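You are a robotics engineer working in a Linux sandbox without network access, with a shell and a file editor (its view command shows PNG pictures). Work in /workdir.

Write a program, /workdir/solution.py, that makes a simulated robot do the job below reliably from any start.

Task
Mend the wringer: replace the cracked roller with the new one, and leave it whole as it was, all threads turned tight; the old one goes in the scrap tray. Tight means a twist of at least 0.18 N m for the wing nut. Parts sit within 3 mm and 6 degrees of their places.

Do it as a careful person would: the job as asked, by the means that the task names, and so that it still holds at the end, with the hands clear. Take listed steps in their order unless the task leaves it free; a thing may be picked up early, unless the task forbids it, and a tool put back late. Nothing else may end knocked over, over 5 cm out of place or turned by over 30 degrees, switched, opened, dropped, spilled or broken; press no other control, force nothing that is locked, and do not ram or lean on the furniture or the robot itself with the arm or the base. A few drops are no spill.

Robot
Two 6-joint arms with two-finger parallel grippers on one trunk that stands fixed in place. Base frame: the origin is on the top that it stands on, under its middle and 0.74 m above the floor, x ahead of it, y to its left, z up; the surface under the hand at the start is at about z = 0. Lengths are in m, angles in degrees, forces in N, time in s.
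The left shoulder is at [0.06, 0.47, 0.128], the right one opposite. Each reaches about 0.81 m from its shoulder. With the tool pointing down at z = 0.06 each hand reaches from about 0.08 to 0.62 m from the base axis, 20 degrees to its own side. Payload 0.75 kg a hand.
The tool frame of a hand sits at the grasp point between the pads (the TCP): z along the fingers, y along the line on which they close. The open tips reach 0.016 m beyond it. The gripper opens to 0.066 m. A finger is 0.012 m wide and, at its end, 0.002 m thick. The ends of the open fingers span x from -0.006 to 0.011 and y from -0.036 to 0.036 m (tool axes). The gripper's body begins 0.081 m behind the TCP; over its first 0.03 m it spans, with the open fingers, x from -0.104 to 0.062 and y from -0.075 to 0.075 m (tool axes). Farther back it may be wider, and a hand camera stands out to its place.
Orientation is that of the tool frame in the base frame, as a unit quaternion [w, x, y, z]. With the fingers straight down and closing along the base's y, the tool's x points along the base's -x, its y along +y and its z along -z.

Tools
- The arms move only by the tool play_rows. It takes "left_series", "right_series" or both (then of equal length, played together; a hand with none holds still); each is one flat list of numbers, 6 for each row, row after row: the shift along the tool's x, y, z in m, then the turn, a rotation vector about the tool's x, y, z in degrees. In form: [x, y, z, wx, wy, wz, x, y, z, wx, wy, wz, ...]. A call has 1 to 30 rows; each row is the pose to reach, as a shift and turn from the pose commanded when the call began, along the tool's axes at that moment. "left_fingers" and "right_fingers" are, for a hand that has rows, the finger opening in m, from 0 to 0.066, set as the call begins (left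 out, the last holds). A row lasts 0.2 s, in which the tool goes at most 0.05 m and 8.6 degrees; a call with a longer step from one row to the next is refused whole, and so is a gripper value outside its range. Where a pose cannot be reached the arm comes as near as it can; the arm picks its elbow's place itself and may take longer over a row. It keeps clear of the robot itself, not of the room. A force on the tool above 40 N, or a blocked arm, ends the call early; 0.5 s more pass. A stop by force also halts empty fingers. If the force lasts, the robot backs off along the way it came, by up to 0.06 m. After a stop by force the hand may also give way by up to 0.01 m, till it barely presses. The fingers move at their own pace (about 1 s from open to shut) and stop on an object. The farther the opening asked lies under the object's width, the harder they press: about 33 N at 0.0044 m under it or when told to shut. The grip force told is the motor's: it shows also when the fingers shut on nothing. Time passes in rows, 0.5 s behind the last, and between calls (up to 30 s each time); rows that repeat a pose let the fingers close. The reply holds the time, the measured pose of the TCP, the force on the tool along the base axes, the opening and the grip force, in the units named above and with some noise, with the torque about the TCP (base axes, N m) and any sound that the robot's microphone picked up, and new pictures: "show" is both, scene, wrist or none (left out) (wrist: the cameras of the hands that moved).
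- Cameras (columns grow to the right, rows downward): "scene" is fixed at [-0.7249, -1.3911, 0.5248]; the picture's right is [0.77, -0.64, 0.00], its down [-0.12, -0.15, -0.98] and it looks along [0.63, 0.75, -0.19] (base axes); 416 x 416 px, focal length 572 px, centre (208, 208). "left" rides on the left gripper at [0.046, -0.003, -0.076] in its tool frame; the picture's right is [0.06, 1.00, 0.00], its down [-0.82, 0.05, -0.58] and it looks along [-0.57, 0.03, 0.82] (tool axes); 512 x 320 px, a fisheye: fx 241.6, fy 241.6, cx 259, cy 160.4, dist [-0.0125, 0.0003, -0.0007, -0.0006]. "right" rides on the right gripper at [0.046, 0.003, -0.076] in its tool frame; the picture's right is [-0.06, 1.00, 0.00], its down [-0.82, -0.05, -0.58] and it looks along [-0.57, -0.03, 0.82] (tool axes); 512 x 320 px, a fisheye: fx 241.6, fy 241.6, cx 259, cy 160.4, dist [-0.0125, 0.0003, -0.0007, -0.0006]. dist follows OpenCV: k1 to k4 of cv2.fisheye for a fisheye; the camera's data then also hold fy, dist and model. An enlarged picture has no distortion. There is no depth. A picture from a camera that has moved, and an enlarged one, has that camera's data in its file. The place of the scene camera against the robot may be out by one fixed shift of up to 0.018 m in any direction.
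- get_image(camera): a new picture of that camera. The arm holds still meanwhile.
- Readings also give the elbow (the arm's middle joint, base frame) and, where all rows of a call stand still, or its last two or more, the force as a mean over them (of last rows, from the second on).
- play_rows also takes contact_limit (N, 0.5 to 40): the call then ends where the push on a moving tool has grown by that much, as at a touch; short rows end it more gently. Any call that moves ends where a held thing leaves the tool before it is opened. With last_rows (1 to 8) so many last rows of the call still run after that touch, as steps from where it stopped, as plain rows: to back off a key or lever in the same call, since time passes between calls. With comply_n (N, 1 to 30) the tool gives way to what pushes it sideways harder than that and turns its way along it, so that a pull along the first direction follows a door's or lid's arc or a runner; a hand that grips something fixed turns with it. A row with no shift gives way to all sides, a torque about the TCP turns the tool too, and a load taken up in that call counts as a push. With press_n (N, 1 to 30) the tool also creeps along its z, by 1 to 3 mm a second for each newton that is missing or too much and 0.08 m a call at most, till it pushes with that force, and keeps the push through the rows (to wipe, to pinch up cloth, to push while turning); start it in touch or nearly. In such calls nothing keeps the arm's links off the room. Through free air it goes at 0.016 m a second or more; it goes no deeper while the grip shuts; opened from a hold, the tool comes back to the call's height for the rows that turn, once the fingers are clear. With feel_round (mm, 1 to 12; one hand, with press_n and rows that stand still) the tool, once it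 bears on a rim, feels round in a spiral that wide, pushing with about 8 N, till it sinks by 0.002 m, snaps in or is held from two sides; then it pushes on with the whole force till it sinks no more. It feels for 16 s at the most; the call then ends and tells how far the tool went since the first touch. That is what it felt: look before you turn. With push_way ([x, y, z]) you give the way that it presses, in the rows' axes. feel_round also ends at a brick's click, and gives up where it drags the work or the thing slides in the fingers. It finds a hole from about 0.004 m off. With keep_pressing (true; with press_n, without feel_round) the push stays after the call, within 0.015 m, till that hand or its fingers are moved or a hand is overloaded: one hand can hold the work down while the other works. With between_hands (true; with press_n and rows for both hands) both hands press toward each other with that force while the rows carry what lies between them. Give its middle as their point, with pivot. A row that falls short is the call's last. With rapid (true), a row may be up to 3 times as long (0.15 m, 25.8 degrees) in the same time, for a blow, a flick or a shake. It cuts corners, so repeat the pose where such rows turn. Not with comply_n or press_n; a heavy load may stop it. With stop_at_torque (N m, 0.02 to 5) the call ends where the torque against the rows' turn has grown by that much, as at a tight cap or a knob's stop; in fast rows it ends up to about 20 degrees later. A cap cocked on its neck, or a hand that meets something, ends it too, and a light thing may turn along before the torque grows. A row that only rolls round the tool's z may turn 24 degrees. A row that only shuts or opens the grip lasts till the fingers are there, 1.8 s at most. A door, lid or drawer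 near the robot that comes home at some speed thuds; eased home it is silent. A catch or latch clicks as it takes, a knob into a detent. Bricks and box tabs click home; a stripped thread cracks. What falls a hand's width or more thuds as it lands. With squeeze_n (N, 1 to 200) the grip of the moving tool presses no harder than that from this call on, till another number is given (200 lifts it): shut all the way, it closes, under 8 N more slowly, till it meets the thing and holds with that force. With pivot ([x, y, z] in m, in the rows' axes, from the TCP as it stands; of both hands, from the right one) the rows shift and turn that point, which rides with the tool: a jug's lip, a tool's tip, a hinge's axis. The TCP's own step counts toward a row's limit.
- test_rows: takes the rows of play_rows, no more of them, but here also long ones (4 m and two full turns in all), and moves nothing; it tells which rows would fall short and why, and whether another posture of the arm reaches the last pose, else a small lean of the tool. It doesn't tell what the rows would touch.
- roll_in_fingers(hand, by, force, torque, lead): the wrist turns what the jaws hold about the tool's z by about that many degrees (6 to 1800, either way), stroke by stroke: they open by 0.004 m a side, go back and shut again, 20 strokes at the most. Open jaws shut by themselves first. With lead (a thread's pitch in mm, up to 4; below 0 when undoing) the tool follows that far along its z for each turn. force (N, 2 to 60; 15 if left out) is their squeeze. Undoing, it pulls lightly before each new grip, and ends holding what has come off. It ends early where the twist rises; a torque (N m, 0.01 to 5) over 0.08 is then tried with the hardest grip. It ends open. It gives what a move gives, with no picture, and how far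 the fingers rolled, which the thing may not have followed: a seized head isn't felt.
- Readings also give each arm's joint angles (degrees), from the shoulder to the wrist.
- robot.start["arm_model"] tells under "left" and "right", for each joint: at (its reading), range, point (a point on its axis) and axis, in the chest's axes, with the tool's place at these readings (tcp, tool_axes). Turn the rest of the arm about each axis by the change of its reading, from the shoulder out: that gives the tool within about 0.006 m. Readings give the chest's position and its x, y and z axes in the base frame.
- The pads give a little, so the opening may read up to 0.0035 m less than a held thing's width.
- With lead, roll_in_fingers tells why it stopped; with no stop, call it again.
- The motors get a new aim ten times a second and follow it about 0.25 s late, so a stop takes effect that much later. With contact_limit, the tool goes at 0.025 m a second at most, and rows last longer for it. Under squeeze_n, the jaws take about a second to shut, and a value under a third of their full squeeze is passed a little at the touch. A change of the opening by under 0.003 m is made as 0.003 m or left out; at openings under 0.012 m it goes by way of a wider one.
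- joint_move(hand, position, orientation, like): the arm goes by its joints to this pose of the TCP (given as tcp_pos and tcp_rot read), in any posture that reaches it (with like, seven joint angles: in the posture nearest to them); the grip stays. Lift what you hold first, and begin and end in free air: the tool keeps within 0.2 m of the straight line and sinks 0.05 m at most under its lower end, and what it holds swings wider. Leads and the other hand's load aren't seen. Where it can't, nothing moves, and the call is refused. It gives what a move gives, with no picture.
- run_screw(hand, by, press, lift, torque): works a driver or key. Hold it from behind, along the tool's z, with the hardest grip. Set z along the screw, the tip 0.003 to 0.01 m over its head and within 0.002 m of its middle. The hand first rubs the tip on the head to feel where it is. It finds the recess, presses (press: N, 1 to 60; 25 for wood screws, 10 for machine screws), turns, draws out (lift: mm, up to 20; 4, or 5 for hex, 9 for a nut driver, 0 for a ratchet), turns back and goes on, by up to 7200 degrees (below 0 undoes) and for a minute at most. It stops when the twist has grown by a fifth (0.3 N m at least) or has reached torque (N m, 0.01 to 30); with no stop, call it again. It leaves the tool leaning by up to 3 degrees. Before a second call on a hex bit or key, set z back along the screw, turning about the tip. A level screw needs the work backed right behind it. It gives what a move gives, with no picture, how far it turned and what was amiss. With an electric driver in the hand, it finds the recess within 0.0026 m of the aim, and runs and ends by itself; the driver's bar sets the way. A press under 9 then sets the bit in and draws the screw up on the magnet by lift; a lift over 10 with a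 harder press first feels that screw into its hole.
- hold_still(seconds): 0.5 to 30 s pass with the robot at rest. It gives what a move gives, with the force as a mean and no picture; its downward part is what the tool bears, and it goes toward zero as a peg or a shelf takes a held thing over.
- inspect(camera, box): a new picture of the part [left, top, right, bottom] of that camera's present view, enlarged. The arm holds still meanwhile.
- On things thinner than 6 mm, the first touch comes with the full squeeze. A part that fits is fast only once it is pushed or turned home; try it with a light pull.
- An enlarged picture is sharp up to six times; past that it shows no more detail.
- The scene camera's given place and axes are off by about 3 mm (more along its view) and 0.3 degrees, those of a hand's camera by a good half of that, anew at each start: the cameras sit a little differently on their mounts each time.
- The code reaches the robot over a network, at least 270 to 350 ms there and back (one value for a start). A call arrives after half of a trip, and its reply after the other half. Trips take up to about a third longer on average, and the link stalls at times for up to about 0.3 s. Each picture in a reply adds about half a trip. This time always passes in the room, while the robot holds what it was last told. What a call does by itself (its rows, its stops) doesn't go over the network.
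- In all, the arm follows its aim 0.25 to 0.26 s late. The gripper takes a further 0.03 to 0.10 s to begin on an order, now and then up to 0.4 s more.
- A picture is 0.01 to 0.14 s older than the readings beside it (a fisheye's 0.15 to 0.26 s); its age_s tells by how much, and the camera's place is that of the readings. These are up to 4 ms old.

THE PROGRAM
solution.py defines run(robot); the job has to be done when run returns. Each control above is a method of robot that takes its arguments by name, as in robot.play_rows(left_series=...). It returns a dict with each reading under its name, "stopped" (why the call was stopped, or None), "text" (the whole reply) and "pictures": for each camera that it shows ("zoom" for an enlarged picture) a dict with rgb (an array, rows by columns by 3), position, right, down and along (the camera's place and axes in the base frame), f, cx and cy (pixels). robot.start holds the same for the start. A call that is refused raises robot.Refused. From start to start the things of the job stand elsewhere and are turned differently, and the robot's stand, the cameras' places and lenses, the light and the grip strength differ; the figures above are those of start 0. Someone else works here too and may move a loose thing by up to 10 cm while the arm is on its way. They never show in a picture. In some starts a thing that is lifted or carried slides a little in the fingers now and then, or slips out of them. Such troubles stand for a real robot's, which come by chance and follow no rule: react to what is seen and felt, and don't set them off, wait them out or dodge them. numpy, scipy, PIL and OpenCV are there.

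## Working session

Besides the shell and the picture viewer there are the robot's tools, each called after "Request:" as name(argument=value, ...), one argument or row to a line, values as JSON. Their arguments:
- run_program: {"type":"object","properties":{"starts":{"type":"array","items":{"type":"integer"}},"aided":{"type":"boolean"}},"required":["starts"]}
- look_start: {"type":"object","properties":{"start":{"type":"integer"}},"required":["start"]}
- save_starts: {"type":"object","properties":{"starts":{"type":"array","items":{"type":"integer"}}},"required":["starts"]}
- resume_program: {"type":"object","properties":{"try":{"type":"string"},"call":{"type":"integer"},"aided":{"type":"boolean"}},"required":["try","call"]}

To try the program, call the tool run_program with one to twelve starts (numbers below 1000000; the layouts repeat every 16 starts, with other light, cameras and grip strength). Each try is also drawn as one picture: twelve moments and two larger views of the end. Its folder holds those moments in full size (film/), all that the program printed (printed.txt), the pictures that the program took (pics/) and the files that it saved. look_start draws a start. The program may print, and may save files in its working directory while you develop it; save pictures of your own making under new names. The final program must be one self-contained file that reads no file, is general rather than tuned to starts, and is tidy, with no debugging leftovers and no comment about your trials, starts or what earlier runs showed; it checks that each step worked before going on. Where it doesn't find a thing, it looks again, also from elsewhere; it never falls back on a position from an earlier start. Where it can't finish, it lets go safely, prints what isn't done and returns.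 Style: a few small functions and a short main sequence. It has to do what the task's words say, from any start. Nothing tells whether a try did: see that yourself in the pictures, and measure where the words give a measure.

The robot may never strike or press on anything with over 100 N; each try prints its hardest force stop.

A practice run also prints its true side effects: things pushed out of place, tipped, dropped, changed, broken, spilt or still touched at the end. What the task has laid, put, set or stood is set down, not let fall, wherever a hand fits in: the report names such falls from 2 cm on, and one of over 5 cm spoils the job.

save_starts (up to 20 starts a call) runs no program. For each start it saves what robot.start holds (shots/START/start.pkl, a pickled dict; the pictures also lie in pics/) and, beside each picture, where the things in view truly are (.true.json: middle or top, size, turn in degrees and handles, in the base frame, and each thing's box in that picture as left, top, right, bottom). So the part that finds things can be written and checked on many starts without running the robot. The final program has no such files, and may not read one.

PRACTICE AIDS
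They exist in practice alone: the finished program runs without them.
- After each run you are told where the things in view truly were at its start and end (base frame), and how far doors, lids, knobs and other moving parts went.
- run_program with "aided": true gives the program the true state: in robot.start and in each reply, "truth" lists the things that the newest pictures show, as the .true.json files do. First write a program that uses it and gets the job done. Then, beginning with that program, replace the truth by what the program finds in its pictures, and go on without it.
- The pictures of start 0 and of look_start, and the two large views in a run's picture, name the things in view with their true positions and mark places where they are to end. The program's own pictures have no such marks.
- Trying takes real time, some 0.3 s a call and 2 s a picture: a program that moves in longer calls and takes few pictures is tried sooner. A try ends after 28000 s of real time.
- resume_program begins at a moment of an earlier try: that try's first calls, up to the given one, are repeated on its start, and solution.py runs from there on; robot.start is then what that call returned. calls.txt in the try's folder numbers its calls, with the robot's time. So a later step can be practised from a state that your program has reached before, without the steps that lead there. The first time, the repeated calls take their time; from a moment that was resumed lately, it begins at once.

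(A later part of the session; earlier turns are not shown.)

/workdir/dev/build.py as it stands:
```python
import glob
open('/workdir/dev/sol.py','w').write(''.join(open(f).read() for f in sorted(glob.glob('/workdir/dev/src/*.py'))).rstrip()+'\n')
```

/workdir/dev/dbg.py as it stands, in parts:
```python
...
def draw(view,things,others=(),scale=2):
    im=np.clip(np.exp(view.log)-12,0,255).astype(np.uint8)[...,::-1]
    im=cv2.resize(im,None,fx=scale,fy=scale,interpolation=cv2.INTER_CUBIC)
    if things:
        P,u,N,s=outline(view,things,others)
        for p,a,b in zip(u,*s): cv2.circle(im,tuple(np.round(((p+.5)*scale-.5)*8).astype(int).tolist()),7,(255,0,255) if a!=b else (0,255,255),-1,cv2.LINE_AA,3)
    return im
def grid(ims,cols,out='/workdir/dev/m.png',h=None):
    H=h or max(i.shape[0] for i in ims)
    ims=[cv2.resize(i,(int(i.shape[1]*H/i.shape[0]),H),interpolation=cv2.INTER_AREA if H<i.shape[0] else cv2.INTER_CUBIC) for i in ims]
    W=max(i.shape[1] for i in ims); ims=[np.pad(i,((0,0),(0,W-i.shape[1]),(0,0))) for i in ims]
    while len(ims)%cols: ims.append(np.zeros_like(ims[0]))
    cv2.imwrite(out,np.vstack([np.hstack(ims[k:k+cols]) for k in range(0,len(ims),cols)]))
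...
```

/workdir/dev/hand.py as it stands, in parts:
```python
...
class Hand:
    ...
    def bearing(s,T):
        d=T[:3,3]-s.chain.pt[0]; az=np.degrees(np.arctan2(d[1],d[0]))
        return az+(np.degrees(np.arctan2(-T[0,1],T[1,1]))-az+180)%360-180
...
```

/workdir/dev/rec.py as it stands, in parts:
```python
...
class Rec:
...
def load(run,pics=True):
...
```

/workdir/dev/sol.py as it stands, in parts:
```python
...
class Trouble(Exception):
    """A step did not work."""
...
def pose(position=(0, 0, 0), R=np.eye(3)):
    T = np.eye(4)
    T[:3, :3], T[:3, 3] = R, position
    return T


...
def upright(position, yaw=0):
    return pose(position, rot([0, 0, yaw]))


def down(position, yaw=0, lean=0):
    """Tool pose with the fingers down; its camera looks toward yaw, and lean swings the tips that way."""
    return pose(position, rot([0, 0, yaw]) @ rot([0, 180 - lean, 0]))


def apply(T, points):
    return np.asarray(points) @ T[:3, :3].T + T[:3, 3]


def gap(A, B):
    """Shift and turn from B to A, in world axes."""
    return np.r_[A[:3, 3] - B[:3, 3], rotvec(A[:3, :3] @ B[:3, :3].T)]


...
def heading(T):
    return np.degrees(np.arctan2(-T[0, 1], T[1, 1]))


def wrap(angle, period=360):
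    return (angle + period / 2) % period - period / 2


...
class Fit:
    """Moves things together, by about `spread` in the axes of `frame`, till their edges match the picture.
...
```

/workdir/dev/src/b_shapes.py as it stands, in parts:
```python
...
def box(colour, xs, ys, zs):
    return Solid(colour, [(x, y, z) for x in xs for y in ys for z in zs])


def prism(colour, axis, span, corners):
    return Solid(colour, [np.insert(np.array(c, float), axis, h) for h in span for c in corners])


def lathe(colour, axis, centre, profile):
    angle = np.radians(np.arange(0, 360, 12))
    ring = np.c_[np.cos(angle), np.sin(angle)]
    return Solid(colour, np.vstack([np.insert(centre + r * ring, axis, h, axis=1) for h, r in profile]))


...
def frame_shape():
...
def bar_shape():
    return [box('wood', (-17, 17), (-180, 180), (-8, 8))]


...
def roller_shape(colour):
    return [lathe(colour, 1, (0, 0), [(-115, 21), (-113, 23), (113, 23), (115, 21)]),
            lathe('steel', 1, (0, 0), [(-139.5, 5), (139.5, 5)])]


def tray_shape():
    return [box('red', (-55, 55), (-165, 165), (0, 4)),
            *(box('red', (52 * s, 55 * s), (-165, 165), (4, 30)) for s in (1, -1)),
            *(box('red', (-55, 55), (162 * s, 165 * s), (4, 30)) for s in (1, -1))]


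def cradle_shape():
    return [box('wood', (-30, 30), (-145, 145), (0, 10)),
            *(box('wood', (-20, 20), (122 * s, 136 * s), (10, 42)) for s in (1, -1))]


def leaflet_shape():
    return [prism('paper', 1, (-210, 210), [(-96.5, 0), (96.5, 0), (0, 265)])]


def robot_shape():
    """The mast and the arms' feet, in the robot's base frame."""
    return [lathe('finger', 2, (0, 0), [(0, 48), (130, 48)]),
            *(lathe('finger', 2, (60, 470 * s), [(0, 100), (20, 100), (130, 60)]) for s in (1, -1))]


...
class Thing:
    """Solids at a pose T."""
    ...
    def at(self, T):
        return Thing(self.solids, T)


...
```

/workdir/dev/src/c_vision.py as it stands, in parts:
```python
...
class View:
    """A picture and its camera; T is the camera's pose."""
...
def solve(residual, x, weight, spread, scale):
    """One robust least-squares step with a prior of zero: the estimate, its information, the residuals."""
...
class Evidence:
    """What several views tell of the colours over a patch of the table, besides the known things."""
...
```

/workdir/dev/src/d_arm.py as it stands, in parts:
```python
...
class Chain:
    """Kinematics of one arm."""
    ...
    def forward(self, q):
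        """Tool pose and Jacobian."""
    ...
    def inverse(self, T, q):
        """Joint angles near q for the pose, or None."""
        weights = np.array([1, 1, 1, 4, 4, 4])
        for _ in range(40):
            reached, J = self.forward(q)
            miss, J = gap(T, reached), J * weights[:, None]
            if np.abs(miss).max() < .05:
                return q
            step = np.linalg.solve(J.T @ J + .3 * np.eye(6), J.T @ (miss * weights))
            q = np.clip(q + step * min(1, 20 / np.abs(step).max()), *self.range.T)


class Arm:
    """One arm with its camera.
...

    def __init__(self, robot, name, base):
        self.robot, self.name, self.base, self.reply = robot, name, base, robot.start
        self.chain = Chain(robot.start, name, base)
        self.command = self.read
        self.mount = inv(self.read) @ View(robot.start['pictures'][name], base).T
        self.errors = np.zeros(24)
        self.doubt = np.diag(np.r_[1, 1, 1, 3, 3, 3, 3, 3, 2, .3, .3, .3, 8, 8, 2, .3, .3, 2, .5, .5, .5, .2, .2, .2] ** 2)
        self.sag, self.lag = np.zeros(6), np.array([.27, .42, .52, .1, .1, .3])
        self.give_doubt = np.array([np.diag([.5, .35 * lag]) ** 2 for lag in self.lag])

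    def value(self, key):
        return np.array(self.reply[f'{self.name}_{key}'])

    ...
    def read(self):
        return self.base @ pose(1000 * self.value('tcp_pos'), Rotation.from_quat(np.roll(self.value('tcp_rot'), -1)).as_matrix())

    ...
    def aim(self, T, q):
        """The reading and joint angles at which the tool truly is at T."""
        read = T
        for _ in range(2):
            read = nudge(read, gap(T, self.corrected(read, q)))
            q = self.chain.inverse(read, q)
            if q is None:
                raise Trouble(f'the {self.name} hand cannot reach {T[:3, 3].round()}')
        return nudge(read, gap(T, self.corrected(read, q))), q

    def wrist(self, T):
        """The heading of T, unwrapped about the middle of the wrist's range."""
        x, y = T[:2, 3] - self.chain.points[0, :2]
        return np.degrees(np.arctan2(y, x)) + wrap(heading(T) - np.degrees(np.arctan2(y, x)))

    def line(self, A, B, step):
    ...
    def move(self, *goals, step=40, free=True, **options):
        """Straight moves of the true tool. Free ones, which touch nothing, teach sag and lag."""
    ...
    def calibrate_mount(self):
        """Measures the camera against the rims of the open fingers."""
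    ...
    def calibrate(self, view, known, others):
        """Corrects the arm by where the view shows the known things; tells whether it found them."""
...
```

View /workdir/dev/m.png

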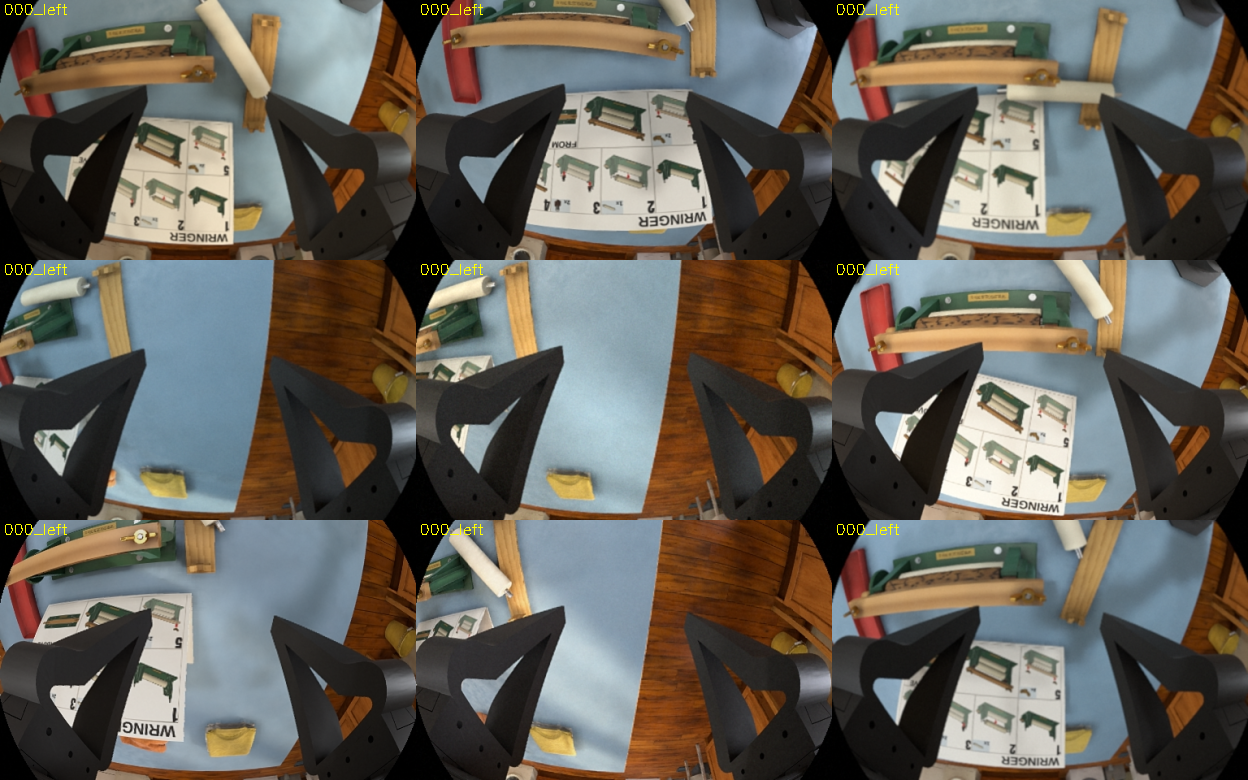

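```bash
cd /workdir/dev; python3 - <<'E'
import pickle,numpy as np
st=pickle.load(open('/workdir/shots/0/start.pkl','rb'))
for n in('left','right'):
    m=st['arm_model'][n]; print(n,m['at'],m['range'],np.array(m['point']).round(3).tolist(),np.array(m['axis']).round(2).tolist(),m['tcp'])
E
python3 - <<'E'
import re
p='/workdir/dev/src/d_arm.py'; s=open(p).read()
s=s.replace('''    def __init__(self, robot, name, base):
        self.robot, self.name, self.base, self.reply = robot, name, base, robot.start
        self.chain = Chain(robot.start, name, base)
        self.command = self.read
        self.mount = inv(self.read) @ View(robot.start['pictures'][name], base).T
''','''    def __init__(self, robot, name, side):
        self.robot, self.name, self.side, self.reply, self.base = robot, name, side, robot.start, np.eye(4)
        self.chain, self.command, self.part = Chain(robot.start, name, self.base), self.read, None
        self.mount = inv(self.read) @ View(robot.start['pictures'][name], self.base).T
''')
s=s.replace('''    def value(self, key):''','''    def rebase(self, base):
        self.command = base @ inv(self.base) @ self.command
        self.base, self.chain = base, Chain(self.robot.start, self.name, base)

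    def value(self, key):''')
open(p,'w').write(s)
E
cat > src/e_bench.py <<'E'
# ---------------------------------------------------------------- the bench

POSTS = [(300, 170), (210, 110), (250, 380), (380, 400)]


class Bench:
    """The arms, and what is known of the things on the table."""

    def __init__(self, robot):
        self.arms = [Arm(robot, 'left', 1), Arm(robot, 'right', -1)]
        self.things = dict(robot=Thing(robot_shape()))

    def others(self, *left_out):
        return [thing for thing in self.things.values() if thing not in left_out]

    def look(self, arm):
        view, frame = arm.look(), self.things['frame']
        arm.calibrate(view, [frame], self.others(frame))
        return view


def overview(arm, post):
    return arm.base @ down((post[0], post[1] * arm.side, 330), 0, -15)
E
python3 build.py
cat > ../solution.py <<'E'
import sys; sys.path.insert(0,'/workdir/dev')
from dbg import *
import pickle
def run(robot):
    robot=Rec(robot); b=Bench(robot); t=time.time()
    for arm in b.arms:
        arm.calibrate_mount()
    out=[]
    for arm in b.arms:
        arm.move(overview(arm,(300,380)))
    for arm in b.arms:
        for post in POSTS:
            try: arm.move(overview(arm,post))
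            except Trouble as e: print(e); continue
            arm.look(); print(arm.name,post,arm.q,gap(arm.tool,overview(arm,post)),arm.reply['stopped'])
    print(time.time()-t)
E
```

```text
left [60.01, 22.32, 0.01, 35.54, 0.0, 123.36, 59.64] [[-175.0, 175.0], [-104.0, 70.0], [0.0, 0.0], [2.0, 178.0], [-175.0, 175.0], [-105.0, 126.0], [-175.0, 175.0]] [[0.06, 0.47, -0.048], [0.06, 0.47, 0.0], [0.06, 0.47, 0.0], [0.144, 0.324, 0.255], [0.229, 0.177, 0.361], [0.272, 0.104, 0.414], [0.27, 0.106, 0.31]] [[0.0, 0.0, -1.0], [0.87, 0.5, 0.0], [0.0, 0.0, 0.0], [0.87, 0.5, 0.0], [-0.42, 0.73, -0.53], [0.87, 0.5, 0.0], [0.01, -0.02, 1.0]] [0.2694, 0.1073, 0.2148]
right [59.66, 12.93, 0.0, 50.03, 0.09, 118.11, 59.34] [[-175.0, 175.0], [-104.0, 70.0], [0.0, 0.0], [2.0, 178.0], [-175.0, 175.0], [-105.0, 126.0], [-175.0, 175.0]] [[0.06, -0.47, -0.048], [0.06, -0.47, 0.0], [0.06, -0.47, 0.0], [0.123, -0.362, 0.279], [0.213, -0.208, 0.37], [0.258, -0.131, 0.416], [0.257, -0.133, 0.311]] [[0.0, 0.0, 1.0], [-0.86, 0.51, 0.0], [0.0, 0.0, 0.0], [-0.86, 0.51, 0.0], [0.45, 0.77, 0.45], [-0.86, 0.5, 0.0], [-0.01, -0.02, -1.0]] [0.2562, -0.1344, 0.2158]
```

Request:
run_program(
  starts=[5,7,11,14],
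  aided=true,
)

```text
start 5: the program ran to its end; ended at 31 s after 20 calls; force stops 0; side effects: none; picture: runs/017_start5/film.png
truly, at the start (base frame, m): new roller middle [0.396, 0.15, 0.028], turned -86.0 degrees; pressure bar middle [0.31, -0.06, 0.165], turned -90.0 degrees; sprung bearing middle [0.31, 0.071, 0.13], turned -90.0 degrees; sprung bearing middle [0.31, -0.192, 0.13], turned -90.0 degrees; wing nut middle [0.31, 0.1, 0.184], turned -90.0 degrees; wing nut middle [0.31, -0.22, 0.184], turned -90.0 degrees; cracked roller middle [0.31, -0.06, 0.102], turned -90.0 degrees; scrap top [0.36, -0.39, 0.004], turned -90.0 degrees; wringer handwheel middle [0.31, -0.09, 0.057], turned to 0.0 degrees (shut 0.0, open 360.0); wringer leaflet middle [0.53, -0.088, 0.133], turned -85.0 degrees; roller cradle middle [0.35, 0.24, 0.021], turned 0.0 degrees; scrap tray middle [0.36, -0.39, 0.015], turned -90.0 degrees
truly, at the end (base frame, m): new roller middle [0.396, 0.15, 0.028], turned -86.0 degrees; pressure bar middle [0.31, -0.06, 0.165], turned -90.0 degrees; sprung bearing middle [0.31, 0.071, 0.13], turned -90.0 degrees; sprung bearing middle [0.31, -0.192, 0.13], turned -90.0 degrees; wing nut middle [0.31, 0.1, 0.184], turned -90.0 degrees; wing nut middle [0.31, -0.22, 0.184], turned -90.0 degrees; cracked roller middle [0.31, -0.06, 0.102], turned -90.0 degrees; scrap top [0.36, -0.39, 0.004], turned -90.0 degrees; scrap tray middle [0.36, -0.39, 0.015], turned -90.0 degrees; roller cradle middle [0.35, 0.24, 0.021], turned 0.0 degrees; wringer handwheel middle [0.31, -0.09, 0.057], turned to 0.0 degrees (shut 0.0, open 360.0); wringer leaflet middle [0.53, -0.088, 0.133], turned -85.0 degrees
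truly, parts that move: wringer handwheel turns from 0 (shut) to 360 (open) degrees: 0 at the start, 0 to 0 on the way, 0 at the end
left (300, 170) [ 46.7  17.1  47.6  12.6 124.8  52.8] [-3.9  -2.3   2.8   0.1  -0.64 -0.13] None
left (210, 110) [ 61.3  16.   49.6  14.7 120.8  68.1] [-1.4  -1.5   0.2   0.23 -0.52 -0.03] None
left (250, 380) [ 20.  -16.4  88.3   6.7 121.7  22.9] [ 0.6  -0.5   3.   -0.79 -0.18  0.1 ] None
left (380, 400) [ 10.6   7.7  62.8   3.8 125.   12.2] [ 0.8  -1.   -4.7  -0.24  0.87 -0.08] None
right (300, 170) [ 47.2  17.3  47.1  12.2 125.5  53.4] [-6.4   2.5   3.3  -0.8  -0.64  0.1 ] None
right (210, 110) [ 60.4  16.   50.1  15.2 120.4  67.4] [ 3.1   0.8  -1.5   0.11 -0.05 -0.01] None
right (250, 380) [ 20.  -16.9  89.6   7.1 120.9  22.8] [-1.1   1.3  -1.    1.15 -0.07 -0.04] None
right (380, 400) [ 10.6   7.5  62.2   3.5 125.6  12.3] [-0.5  -0.5  -0.4  -0.01  0.51 -0.11] None
23.78345775604248

start 7: the program ran to its end; ended at 31 s after 20 calls; force stops 0; side effects: none; picture: runs/017_start7/film.png
truly, at the start (base frame, m): new roller middle [0.154, 0.143, 0.023], turned 25.0 degrees; pressure bar middle [0.31, -0.06, 0.165], turned -90.0 degrees; sprung bearing middle [0.31, 0.071, 0.13], turned -90.0 degrees; sprung bearing middle [0.31, -0.192, 0.13], turned -90.0 degrees; wing nut middle [0.31, 0.1, 0.184], turned -90.0 degrees; wing nut middle [0.31, -0.22, 0.184], turned -90.0 degrees; cracked roller middle [0.31, -0.06, 0.102], turned -90.0 degrees; scrap top [0.36, -0.39, 0.004], turned -90.0 degrees; wringer handwheel middle [0.31, -0.09, 0.057], turned to 0.0 degrees (shut 0.0, open 360.0); roller cradle middle [0.295, 0.236, 0.021], turned -14.0 degrees; scrap tray middle [0.36, -0.39, 0.015], turned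 -90.0 degrees; wringer leaflet middle [0.59, -0.028, 0.133], turned -95.0 degrees
truly, at the end (base frame, m): new roller middle [0.154, 0.143, 0.023], turned 25.0 degrees; pressure bar middle [0.31, -0.06, 0.165], turned -90.0 degrees; sprung bearing middle [0.31, 0.071, 0.13], turned -90.0 degrees; wing nut middle [0.31, 0.1, 0.184], turned -90.0 degrees; wing nut middle [0.31, -0.22, 0.184], turned -90.0 degrees; cracked roller middle [0.31, -0.06, 0.102], turned -90.0 degrees; scrap top [0.36, -0.39, 0.004], turned -90.0 degrees; scrap tray middle [0.36, -0.39, 0.015], turned -90.0 degrees; roller cradle middle [0.295, 0.236, 0.021], turned -14.0 degrees; wringer handwheel middle [0.31, -0.09, 0.057], turned to 0.0 degrees (shut 0.0, open 360.0)
truly, parts that move: wringer handwheel turns from 0 (shut) to 360 (open) degrees: 0 at the start, 0 to 0 on the way, 0 at the end
left (300, 170) [ 46.3  17.   48.   12.8 124.6  52.6] [-2.4  -0.9   0.7   0.11 -0.41 -0.01] None
left (210, 110) [ 61.2  16.7  48.5  14.8 121.2  68.1] [ 0.1  -3.9   0.7   0.11 -0.52 -0.01] None
left (250, 380) [ 19.7 -16.6  89.3   6.6 121.2  22.5] [ 0.6   1.   -1.3  -0.55  0.06  0.19] None
left (380, 400) [ 10.3   7.5  62.7   3.7 125.2  11.7] [ 0.4   1.1  -2.9  -0.26  0.63 -0.2 ] None
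right (300, 170) [ 46.3  17.5  47.8  12.8 124.7  52.6] [-1.8   2.3  -1.3  -0.34 -0.07  0.04] None
right (210, 110) [ 61.   16.3  50.1  14.7 120.4  67.5] [ 1.2   2.9  -4.2  -0.55 -0.18  0.19] None
right (250, 380) [ 20.2 -16.7  88.9   6.6 121.6  22.6] [-0.9   0.5   1.4   0.74 -0.05  0.36] None
right (380, 400) [ 10.4   7.2  62.4   3.7 125.3  12.6] [-0.9  -0.7   0.    0.15  0.17 -0.6 ] None
24.414393663406372

start 11: the program ran to its end; ended at 21 s after 14 calls; force stops 0; side effects: none; picture: runs/017_start11/film.png
truly, at the start (base frame, m): new roller middle [0.226, 0.201, 0.031], turned -33.0 degrees; pressure bar middle [0.31, -0.11, 0.165], turned -90.0 degrees; sprung bearing middle [0.31, 0.021, 0.13], turned -90.0 degrees; sprung bearing middle [0.31, -0.242, 0.13], turned -90.0 degrees; wing nut middle [0.31, 0.05, 0.184], turned -90.0 degrees; wing nut middle [0.31, -0.27, 0.184], turned -90.0 degrees; cracked roller middle [0.31, -0.11, 0.102], turned -90.0 degrees; scrap top [0.36, -0.44, 0.004], turned -90.0 degrees; wringer handwheel middle [0.31, -0.14, 0.057], turned to 0.0 degrees (shut 0.0, open 360.0); wringer leaflet middle [0.492, -0.12, 0.133], turned -91.0 degrees; roller cradle middle [0.28, 0.219, 0.021], turned 11.0 degrees; scrap tray middle [0.36, -0.44, 0.015], turned -90.0 degrees
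truly, at the end (base frame, m): new roller middle [0.226, 0.201, 0.031], turned -33.0 degrees; pressure bar middle [0.31, -0.11, 0.165], turned -90.0 degrees; sprung bearing middle [0.31, 0.021, 0.13], turned -90.0 degrees; sprung bearing middle [0.31, -0.242, 0.13], turned -90.0 degrees; wing nut middle [0.31, 0.05, 0.184], turned -90.0 degrees; wing nut middle [0.31, -0.27, 0.184], turned -90.0 degrees; cracked roller middle [0.31, -0.11, 0.102], turned -90.0 degrees; scrap top [0.36, -0.44, 0.004], turned -90.0 degrees; scrap tray middle [0.36, -0.44, 0.015], turned -90.0 degrees; roller cradle middle [0.28, 0.219, 0.021], turned 11.0 degrees; wringer handwheel middle [0.31, -0.14, 0.057], turned to 0.0 degrees (shut 0.0, open 360.0); wringer leaflet middle [0.492, -0.12, 0.133], turned -91.0 degrees
truly, parts that move: wringer handwheel turns from 0 (shut) to 360 (open) degrees: 0 at the start, 0 to 0 on the way, 0 at the end
left (300, 170) [ 46.2  17.6  46.7  12.7 126.   52.9] [-2.3   1.2   3.4   0.82 -0.07  0.12] None
the left hand cannot reach [298. 171. 333.]
the left hand cannot reach [298. 171. 333.]
the left hand cannot reach [298. 171. 333.]
right (300, 170) [ 46.   17.7  47.4  12.7 124.8  52.3] [ 0.6   1.3  -0.8  -0.21 -0.3   0.14] None
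right (210, 110) [ 61.2  16.3  49.9  14.6 120.5  68.1] [-0.5   2.9  -3.1  -0.58 -0.41 -0.04] None
right (250, 380) [ 19.7 -17.1  89.6   6.7 121.3  22.4] [-2.1  -1.6  -0.5   0.81  0.06  0.01] None
right (380, 400) [ 10.1   7.4  62.5   3.4 124.9  11.9] [ 1.6  -2.6  -1.7   0.2  -0.05 -0.26] None
15.689682006835938

start 14: the program ran to its end; ended at 29 s after 20 calls; force stops 0; side effects: none; picture: runs/017_start14/film.png
truly, at the start (base frame, m): new roller middle [0.2, 0.159, 0.027], turned -141.0 degrees; pressure bar middle [0.31, -0.01, 0.165], turned -90.0 degrees; sprung bearing middle [0.31, 0.122, 0.13], turned -90.0 degrees; sprung bearing middle [0.31, -0.142, 0.13], turned -90.0 degrees; wing nut middle [0.31, 0.15, 0.184], turned -90.0 degrees; wing nut middle [0.31, -0.17, 0.184], turned -90.0 degrees; cracked roller middle [0.31, -0.01, 0.102], turned -90.0 degrees; scrap top [0.36, -0.34, 0.004], turned -90.0 degrees; wringer handwheel middle [0.31, -0.04, 0.057], turned to 0.0 degrees (shut 0.0, open 360.0); scrap tray middle [0.36, -0.34, 0.015], turned -90.0 degrees; roller cradle middle [0.249, 0.254, 0.021], turned 5.0 degrees; wringer leaflet middle [0.565, -0.018, 0.133], turned -103.0 degrees
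truly, at the end (base frame, m): new roller middle [0.2, 0.159, 0.027], turned -141.0 degrees; pressure bar middle [0.31, -0.01, 0.165], turned -90.0 degrees; wing nut middle [0.31, 0.15, 0.184], turned -90.0 degrees; wing nut middle [0.31, -0.17, 0.184], turned -90.0 degrees; cracked roller middle [0.31, -0.01, 0.102], turned -90.0 degrees; scrap top [0.36, -0.34, 0.004], turned -90.0 degrees; scrap tray middle [0.36, -0.34, 0.015], turned -90.0 degrees; roller cradle middle [0.249, 0.254, 0.021], turned 5.0 degrees
truly, parts that move: wringer handwheel turns from 0 (shut) to 360 (open) degrees: 0 at the start, 0 to 0 on the way, 0 at the end
left (300, 170) [ 46.2  17.4  46.6  13.  125.7  53.1] [-3.1   0.    5.5   0.14 -0.3   0.21] None
left (210, 110) [ 61.4  15.6  51.5  14.6 119.4  67.6] [-2.3  -3.3  -5.6   0.08 -0.41 -0.24] None
left (250, 380) [ 19.9 -17.5  89.1   6.8 121.5  22.9] [-3.7   1.    3.3  -1.01 -0.64  0.25] None
left (380, 400) [ 10.5   8.   62.4   3.5 125.2  12.1] [ 2.    0.1  -4.4   0.13  0.87  0.1 ] None
right (300, 170) [ 46.3  18.5  46.3  12.6 125.4  52.7] [ 1.1   4.   -1.7  -0.55 -0.07  0.19] None
right (210, 110) [ 60.5  15.2  52.   14.9 120.3  67.7] [ 0.7  -3.7  -4.6  -0.97  0.17 -0.33] None
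right (250, 380) [ 20.7 -17.2  89.4   6.6 120.8  23.7] [-1.6   2.1   0.2   0.64 -0.64 -0.43] None
right (380, 400) [  9.7   6.5  63.3   3.5 125.2  11.3] [-3.   -5.5   0.2   0.36  0.17  0.07] None
24.009188652038574
```

```bash
cd /workdir; ls -la --time-style=full-iso runs/017*/log.pkl runs/017*/printed.txt; ls runs/017_start5/pics
```

```text
-rw-r--r-- 1 agent agent  969267 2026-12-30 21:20:33.851391084 +0000 runs/017_start11/log.pkl
-rw-r--r-- 1 agent agent     640 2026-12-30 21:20:33.859391084 +0000 runs/017_start11/printed.txt
-rw-r--r-- 1 agent agent 1073688 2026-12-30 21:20:42.127391433 +0000 runs/017_start14/log.pkl
-rw-r--r-- 1 agent agent     799 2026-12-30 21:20:42.139391433 +0000 runs/017_start14/printed.txt
-rw-r--r-- 1 agent agent  993360 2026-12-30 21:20:40.199391352 +0000 runs/017_start5/log.pkl
-rw-r--r-- 1 agent agent     798 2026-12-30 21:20:40.211391352 +0000 runs/017_start5/printed.txt
-rw-r--r-- 1 agent agent 1006821 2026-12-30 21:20:42.567391452 +0000 runs/017_start7/log.pkl
-rw-r--r-- 1 agent agent     799 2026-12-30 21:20:42.571391452 +0000 runs/017_start7/printed.txt
000_left.json
000_left.png
000_right.json
000_right.png
000_scene.json
000_scene.png
001_left.json
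001_left.png
002_right.json
002_right.png
007_left.json
007_left.png
010_left.json
010_left.png
012_left.json
012_left.png
015_left.json
015_left.png
017_right.json
017_right.png
020_right.json
020_right.png
022_right.json
022_right.png
025_right.json
025_right.png
```

```bash
cd /workdir/dev; cat > t11.py <<'E'
from dbg import *
import sys
def views(run):
    L=load(run); st=L[0]['r']
    class R:
        start=st
        def get_image(s,camera): return s.r
    fake=R(); b=Bench(fake); T={}
    for e in L:
        for t in e['r'].get('truth',[]): T[t['name']]=t
    c=np.array(T['pressure bar']['centre'])*1000; base=pose([-c[0],-c[1],0])
    for a in b.arms: a.rebase(base)
    def P(n,z=0): t=T[n]; p=apply(base,np.array(t['centre'])*1000); p[2]-=z; return p,t['yaw']
    b.things.update(robot=Thing(robot_shape(),base),frame=Thing(frame_shape()),bar=Thing(bar_shape(),pose([0,0,165])),old=Thing(roller_shape('cracked'),pose([0,0,102])))
    p,y=P('new roller'); b.things['new']=Thing(roller_shape('cream'),upright(p,y+90))
    p,y=P('roller cradle',21); b.things['cradle']=Thing(cradle_shape(),upright(p,y+90))
    p,y=P('wringer leaflet',133); b.things['leaflet']=Thing(leaflet_shape(),upright(p,y+90))
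    p,y=P('scrap tray',15); b.things['tray']=Thing(tray_shape(),upright(p,y))
    out=[]; first=set()
    for e in L[1:]:
        for a in b.arms: a.reply=e['r'] if 'left_tcp_pos' in e['r'] else a.reply
        if e['name']=='get_image':
            a=b.arms[e['kw']['camera']=='right']; fake.r=e['r']
            if a.name not in first: first.add(a.name); a.calibrate_mount(); continue
            v=a.look(); kn=[b.things[n] for n in('frame','bar','old')]; ok=a.calibrate(v,kn,b.others(*kn)); out.append(v)
    return b,out
if __name__=='__main__':
    b,V=views('/workdir/runs/017_start5'); b2,V2=views('/workdir/runs/017_start7')
    grid([draw(v,list(x.things.values()),scale=1.5) for x,v in((b,V[0]),(b,V[3]),(b2,V2[1]),(b2,V2[6]))],2)
E
rm -f m.png; python3 t11.py
```

```text
(no output)
```

View /workdir/dev/m.png

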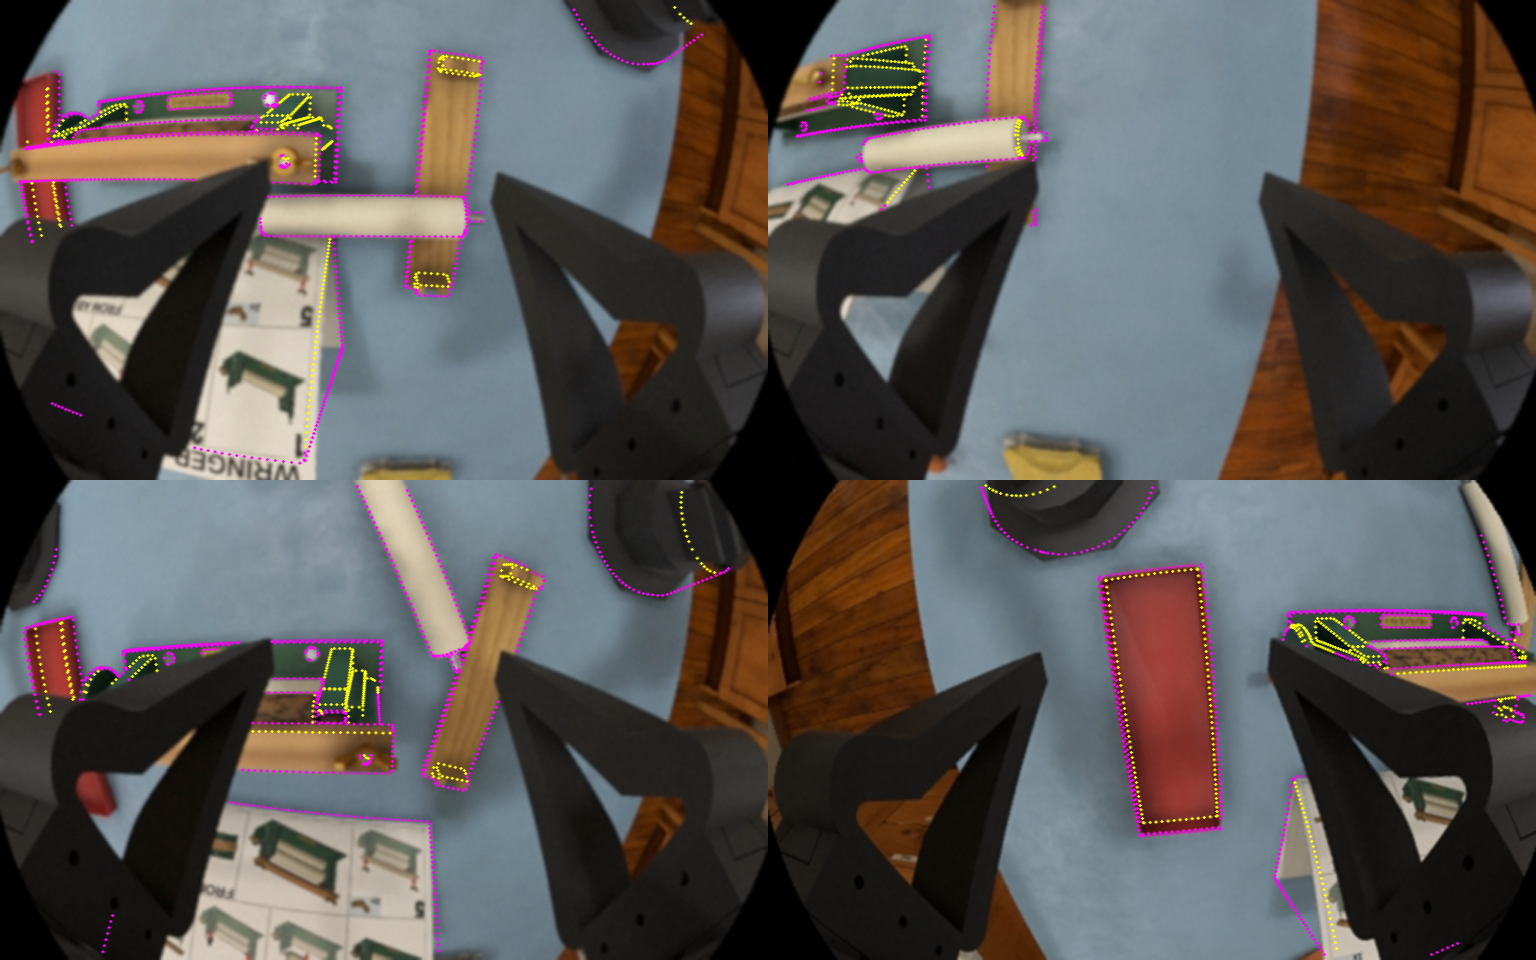

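```bash
cd /workdir/dev; python3 - <<'E'
p='src/b_shapes.py'; s=open(p).read()
s=s.replace("""    return [prism('paper', 1, (-210, 210), [(-96.5, 0), (96.5, 0), (0, 265)])]""",
"""    return [prism('paper', 1, (-210, 210), [(x, 0), (x + 1, 0), (38, 265)]) for x in (-96.5, 95.5)]""")
s=s.replace("""    return [box('wood', (-30, 30), (-145, 145), (0, 10)),
            *(box('wood', (-20, 20), (122 * s, 136 * s), (10, 42)) for s in (1, -1))]""",
"""    return [box('wood', (-30, 30), (-145, 145), (0, 8)),
            *(box('wood', (-20, 20), (122 * s, 134 * s), (8, 42)) for s in (1, -1))]""")
s=s.replace("""    return [lathe('finger', 2, (0, 0), [(0, 48), (130, 48)]),
            *(lathe('finger', 2, (60, 470 * s), [(0, 100), (20, 100), (130, 60)]) for s in (1, -1))]""",
"""    return [lathe('finger', 2, (0, 0), [(0, 50), (130, 48), (600, 20)]),
            *(lathe('finger', 2, (60, 470 * s), [(0, 105), (20, 105), (170, 60)]) for s in (1, -1))]""")
open(p,'w').write(s)
p='src/d_arm.py'; s=open(p).read()
s=s.replace('''        """Joint angles near q for the pose, or None."""
        weights = np.array([1, 1, 1, 4, 4, 4])
        for _ in range(40):
            reached, J = self.forward(q)
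            miss, J = gap(T, reached), J * weights[:, None]
            if np.abs(miss).max() < .05:
                return q
            step = np.linalg.solve(J.T @ J + .3 * np.eye(6), J.T @ (miss * weights))
            q = np.clip(q + step * min(1, 20 / np.abs(step).max()), *self.range.T)
''','''        """Joint angles near q for the pose, whatever their ranges."""
        weights = np.array([1, 1, 1, 4, 4, 4])
        for _ in range(40):
            reached, J = self.forward(q)
            miss, J = gap(T, reached), J * weights[:, None]
            if np.abs(miss).max() < .05:
                return q
            step = np.linalg.solve(J.T @ J + .3 * np.eye(6), J.T @ (miss * weights))
            q = q + step * min(1, 20 / np.abs(step).max())
        raise Trouble(f'{T[:3, 3].round()} is out of reach')
''')
s=s.replace('''            q = self.chain.inverse(read, q)
            if q is None:
                raise Trouble(f'the {self.name} hand cannot reach {T[:3, 3].round()}')
''','''            q = self.chain.inverse(read, q)
''')
s=s.replace('''    def wrist(self, T):
        """The heading of T, unwrapped about the middle of the wrist's range."""
        x, y = T[:2, 3] - self.chain.points[0, :2]
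        return np.degrees(np.arctan2(y, x)) + wrap(heading(T) - np.degrees(np.arctan2(y, x)))
''','''    def bearing(self, T):
        """The direction from the shoulder to the wrist, which is also the middle of the hand's range of headings."""
        x, y, _ = apply(T, (0, 0, -200)) - self.chain.points[1]
        return np.degrees(np.arctan2(y, x))

    def wrist(self, T):
        """The heading of T, unwrapped."""
        return self.bearing(T) + wrap(heading(T) - self.bearing(T))

    def reaches(self, T):
        """Whether the pose is within reach with some reserve."""
        if not 200 < norm(apply(T, (0, 0, -200)) - self.chain.points[1]) < 594 or abs(self.bearing(T)) > 120:
            return False
        q, start = self.chain.zero.copy(), self.chain.tool
        q[0] += (self.bearing(T) - self.bearing(start)) * self.chain.axes[0, 2]
        q[5] += (wrap(heading(T) - self.bearing(T)) - wrap(heading(start) - self.bearing(start))) * self.side
        try:
            q = self.aim(T, q)[1]
        except Trouble:
            return False
        return (np.abs(q - self.chain.range.mean(1)) < np.ptp(self.chain.range, axis=1) / 2 - 3).all()
''')
open(p,'w').write(s)
E
cat > src/e_bench.py <<'E'
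# ---------------------------------------------------------------- the bench

OVERVIEWS = [(300, 170), (210, 110), (260, 380)]
WIDE = (16, 12, 8, 6, 4, 2.5, 2)


class Bench:
    """The arms, and what is known of the things on the table."""

    def __init__(self, robot):
        self.arms = [Arm(robot, 'left', 1), Arm(robot, 'right', -1)]
        self.things = dict(robot=Thing(robot_shape()))

    def others(self, *left_out):
        return [thing for thing in self.things.values() if thing not in left_out]

    def look(self, arm):
        view, frame = arm.look(), self.things['frame']
        arm.calibrate(view, [frame], self.others(frame))
        return view

    def search(self, thing, rests, views, centre, reach):
        """Where the views show the thing over a patch of the table, or None."""
        others, best, found = self.others(thing), 0, None
        for T in Evidence(views, others, centre, reach).best(thing, rests, 4):
            fits = [Fit(view, [thing.at(T)], others, pose(T[:3, 3]), [8, 8, 3, 1, 1, 6], WIDE[2:]) for view in views]
            scores = [fit.count * (fit.share - .5) for fit in fits]
            print('      ', T[:3, 3].round(), round(heading(T)), [(round(float(f.share), 2), int(f.count)) for f in fits], round(sum(scores)))  # DEV
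            if sum(scores) > best:
                best, found = sum(scores), fits[np.argmax(scores)].T
        return found


def overview(arm, post):
    return arm.base @ down((post[0], post[1] * arm.side, 300), 0, -12)
E
python3 build.py; cat > t12.py <<'E'
from t11 import *
for s in sys.argv[1:]:
    b,V=views('/workdir/runs/017_start'+s); V=[v for k,v in enumerate(V) if k%4!=3]; tr={n:b.things.pop(n) for n in('leaflet','tray','cradle','new')}
    for n,t in tr.items():
        t0=time.time(); T=b.search(t,[pose([0,0,23*(n=='new')])],V,(50,0),(340,640))
        print(s,n,None if T is None else gap(T,t.T),'%.1fs'%(time.time()-t0))
        b.things[n]=t.at(t.T if T is None else T)
E
python3 t12.py 5 7 14
```

```text
       [242. -28.   0.] -174 [(0.1, 182), (0.64, 132), (0.0, 7), (0.06, 93), (0.04, 82), (0.12, 136)] -187
       [230. -48.   0.] 0 [(0.1, 152), (0.14, 102), (0.0, 23), (0.38, 99), (0.52, 73), (0.2, 109)] -152
       [214. -20.   0.] -162 [(0.12, 204), (0.08, 176), (0.0, 2), (0.11, 97), (0.16, 58), (0.15, 67)] -233
       [246. -64.   0.] 12 [(0.09, 163), (0.07, 99), (0.0, 13), (0.05, 92), (0.06, 70), (0.0, 49)] -212
5 leaflet None 3.7s
       [  54. -332.    0.] 90 [(0.79, 34), (0.97, 64), (0.0, 4), (0.61, 127), (0.81, 91), (0.65, 189)] 108
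       [  58. -332.    0.] -90 [(0.79, 34), (0.95, 64), (0.0, 4), (0.59, 128), (0.79, 91), (0.65, 189)] 103
       [  66. -340.    0.] -108 [(0.03, 40), (0.24, 51), (0.0, 0), (0.12, 105), (0.15, 40), (0.1, 188)] -162
       [  50. -348.    0.] 102 [(0.39, 33), (0.15, 54), (0.0, 3), (0.24, 123), (0.3, 66), (0.65, 189)] -41
5 tray [   1.22    2.31   -0.92    0.32    0.03 -179.35] 3.0s
       [ 42. 300.   0.] 90 [(0.85, 146), (0.83, 139), (0.91, 124), (0.83, 48), (0.98, 48), (0.4, 14)] 185
       [ 42. 300.   0.] -90 [(0.84, 146), (0.82, 138), (0.92, 124), (0.83, 46), (0.98, 45), (0.45, 15)] 182
       [ 46. 284.   0.] 72 [(0.06, 148), (0.05, 130), (0.13, 122), (0.26, 43), (0.23, 39), (0.15, 11)] -193
       [ 46. 312.   0.] 108 [(0.1, 146), (0.08, 131), (0.05, 133), (0.27, 55), (0.28, 43), (0.16, 25)] -204
5 cradle [ 1.03 -1.05 -1.68 -0.03  0.01 -0.16] 2.8s
       [ 86. 212.  23.] 0 [(0.86, 104), (0.86, 76), (0.75, 28), (0.93, 28), (0.15, 7), (0.0, 8)] 77
       [ 86. 216.  23.] 180 [(0.84, 105), (0.83, 83), (0.44, 32), (0.92, 26), (0.05, 8), (0.0, 7)] 65
       [ 90. 208.  23.] 18 [(0.15, 104), (0.27, 77), (0.21, 28), (0.25, 17), (0.15, 9), (0.0, 6)] -72
       [ 90. 216.  23.] -162 [(0.2, 103), (0.25, 79), (0.15, 33), (0.15, 17), (0.2, 10), (0.0, 6)] -73
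5 new [ 1.3   0.32 -4.33  0.02 -0.   -1.21] 3.0s
       [290.  32.   0.] 180 [(0.68, 88), (0.59, 71), (0.15, 61), (0.41, 95), (0.64, 70), (0.04, 112)] -48
       [262.   0.   0.] -174 [(0.04, 203), (0.03, 70), (0.07, 58), (0.07, 100), (0.06, 77), (0.03, 128)] -287
       [286.  32.   0.] -6 [(0.89, 63), (0.89, 65), (0.12, 69), (0.89, 70), (0.91, 66), (0.04, 89)] 37
       [230.  28.   0.] 0 [(0.4, 81), (0.36, 67), (0.18, 55), (0.01, 91), (0.0, 71), (0.07, 107)] -162
7 leaflet [ 2.89 -0.2  -0.19 -0.28  0.04 -0.01] 3.7s
       [  54. -332.    0.] 90 [(0.57, 23), (0.89, 62), (0.0, 0), (0.77, 127), (0.81, 90), (0.77, 185)] 138
       [  62. -332.    0.] -90 [(0.48, 23), (0.9, 61), (0.0, 0), (0.76, 127), (0.83, 89), (0.77, 185)] 136
       [  58. -348.    0.] 102 [(0.0, 18), (0.15, 41), (0.0, 0), (0.16, 124), (0.3, 70), (0.35, 187)] -108
       [  70. -332.    0.] -108 [(0.13, 23), (0.02, 43), (0.0, 0), (0.04, 113), (0.07, 55), (0.05, 183)] -188
7 tray [  2.04  -1.3   -2.14  -0.49  -0.07 179.82] 3.0s
       [-14. 296.   0.] 78 [(0.99, 143), (0.88, 139), (0.97, 101), (0.89, 54), (0.84, 55), (0.04, 24)] 199
       [-18. 296.   0.] -102 [(0.98, 140), (0.86, 137), (0.96, 103), (0.85, 53), (0.85, 53), (0.08, 24)] 191
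       [-22. 292.   0.] 60 [(0.09, 148), (0.16, 140), (0.23, 65), (0.11, 53), (0.13, 54), (0.04, 24)] -177
       [-22. 284.   0.] -120 [(0.1, 144), (0.1, 136), (0.2, 64), (0.18, 51), (0.23, 53), (0.04, 25)] -172
7 cradle [ 0.55 -1.05 -1.73 -0.09  0.06  0.03] 2.7s
       [-154.  204.   23.] -66 [(0.81, 74), (0.98, 87), (0.94, 80), (0.96, 49), (0.96, 75), (0.95, 21)] 166
       [-154.  204.   23.] 114 [(0.77, 75), (0.98, 91), (0.92, 78), (0.96, 49), (0.96, 74), (0.85, 19)] 160
       [-154.  196.   23.] -48 [(0.19, 62), (0.12, 97), (0.14, 90), (0.17, 52), (0.12, 92), (0.35, 26)] -144
       [-154.  204.   23.] 132 [(0.14, 65), (0.1, 97), (0.14, 84), (0.24, 51), (0.12, 90), (0.36, 25)] -143
7 new [  0.18   0.18  -0.72   0.03   0.03 179.86] 2.8s
       [230. -16.   0.] 150 [(0.48, 69), (0.19, 73), (0.1, 51), (0.05, 264), (0.1, 139), (0.02, 44)] -240
       [254.  -8.   0.] 168 [(0.42, 86), (0.57, 77), (0.18, 119), (0.52, 141), (0.91, 76), (0.14, 86)] -35
       [262.  -8.   0.] -12 [(0.7, 84), (0.88, 65), (0.15, 84), (0.92, 76), (0.93, 70), (0.03, 105)] 25
       [238.   8.   0.] 174 [(0.0, 101), (0.02, 83), (0.1, 145), (0.4, 131), (0.53, 73), (0.19, 79)] -182
14 leaflet [ 1.63 -0.7  -0.26 -0.03 -0.04  0.4 ] 3.5s
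       [  58. -332.    0.] 90 [(0.92, 51), (0.95, 58), (0.25, 8), (0.62, 150), (0.85, 118), (0.77, 180)] 154
       [  58. -332.    0.] -90 [(0.9, 52), (0.93, 56), (0.25, 8), (0.61, 149), (0.84, 118), (0.77, 180)] 148
       [  42. -340.    0.] 96 [(0.92, 51), (0.95, 58), (0.0, 3), (0.7, 151), (0.83, 118), (0.77, 179)] 163
       [  66. -332.    0.] -108 [(0.22, 50), (0.1, 41), (0.0, 7), (0.06, 126), (0.13, 92), (0.11, 193)] -198
14 tray [   1.51   -1.67   -2.05    0.32   -0.75 -179.87] 2.9s
       [-58. 264.   0.] 96 [(0.84, 123), (0.66, 127), (0.9, 137), (0.79, 61), (0.83, 59), (0.3, 15)] 150
       [-58. 264.   0.] -84 [(0.85, 123), (0.63, 126), (0.88, 138), (0.78, 58), (0.84, 57), (0.4, 16)] 144
       [-62. 260.   0.] 78 [(0.09, 124), (0.1, 121), (0.08, 126), (0.32, 62), (0.18, 55), (0.35, 14)] -183
       [-62. 256.   0.] -102 [(0.08, 123), (0.1, 121), (0.1, 126), (0.28, 61), (0.2, 54), (0.25, 13)] -184
14 cradle [ 0.57  0.3  -0.01 -0.04 -0.06  0.12] 2.7s
       [-110.  172.   23.] -48 [(0.98, 83), (0.86, 114), (0.95, 82), (0.93, 60), (0.91, 85), (0.68, 62)] 189
       [-110.  172.   23.] 132 [(0.99, 84), (0.81, 113), (0.95, 85), (0.92, 60), (0.88, 84), (0.81, 62)] 190
       [-110.  176.   23.] 114 [(0.2, 82), (0.13, 125), (0.1, 73), (0.16, 43), (0.14, 84), (0.33, 39)] -152
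       [-114.  172.   23.] -66 [(0.16, 79), (0.15, 125), (0.1, 62), (0.16, 43), (0.17, 84), (0.28, 39)] -146
14 new [   0.31    1.36   -3.77    0.02    0.02 -179.48] 3.1s
```

```bash
cd /workdir/dev; rm -f m.png; python3 - <<'E'
from t11 import *
b,V=views('/workdir/runs/017_start5'); b2,V2=views('/workdir/runs/017_start7')
grid([draw(v,[x.things['leaflet']],x.others(x.things['leaflet']),scale=1.25) for x,v in((b,V[0]),(b,V[6]),(b2,V2[2]),(b2,V2[6]))],2)
E
```

```text
(no output)
```

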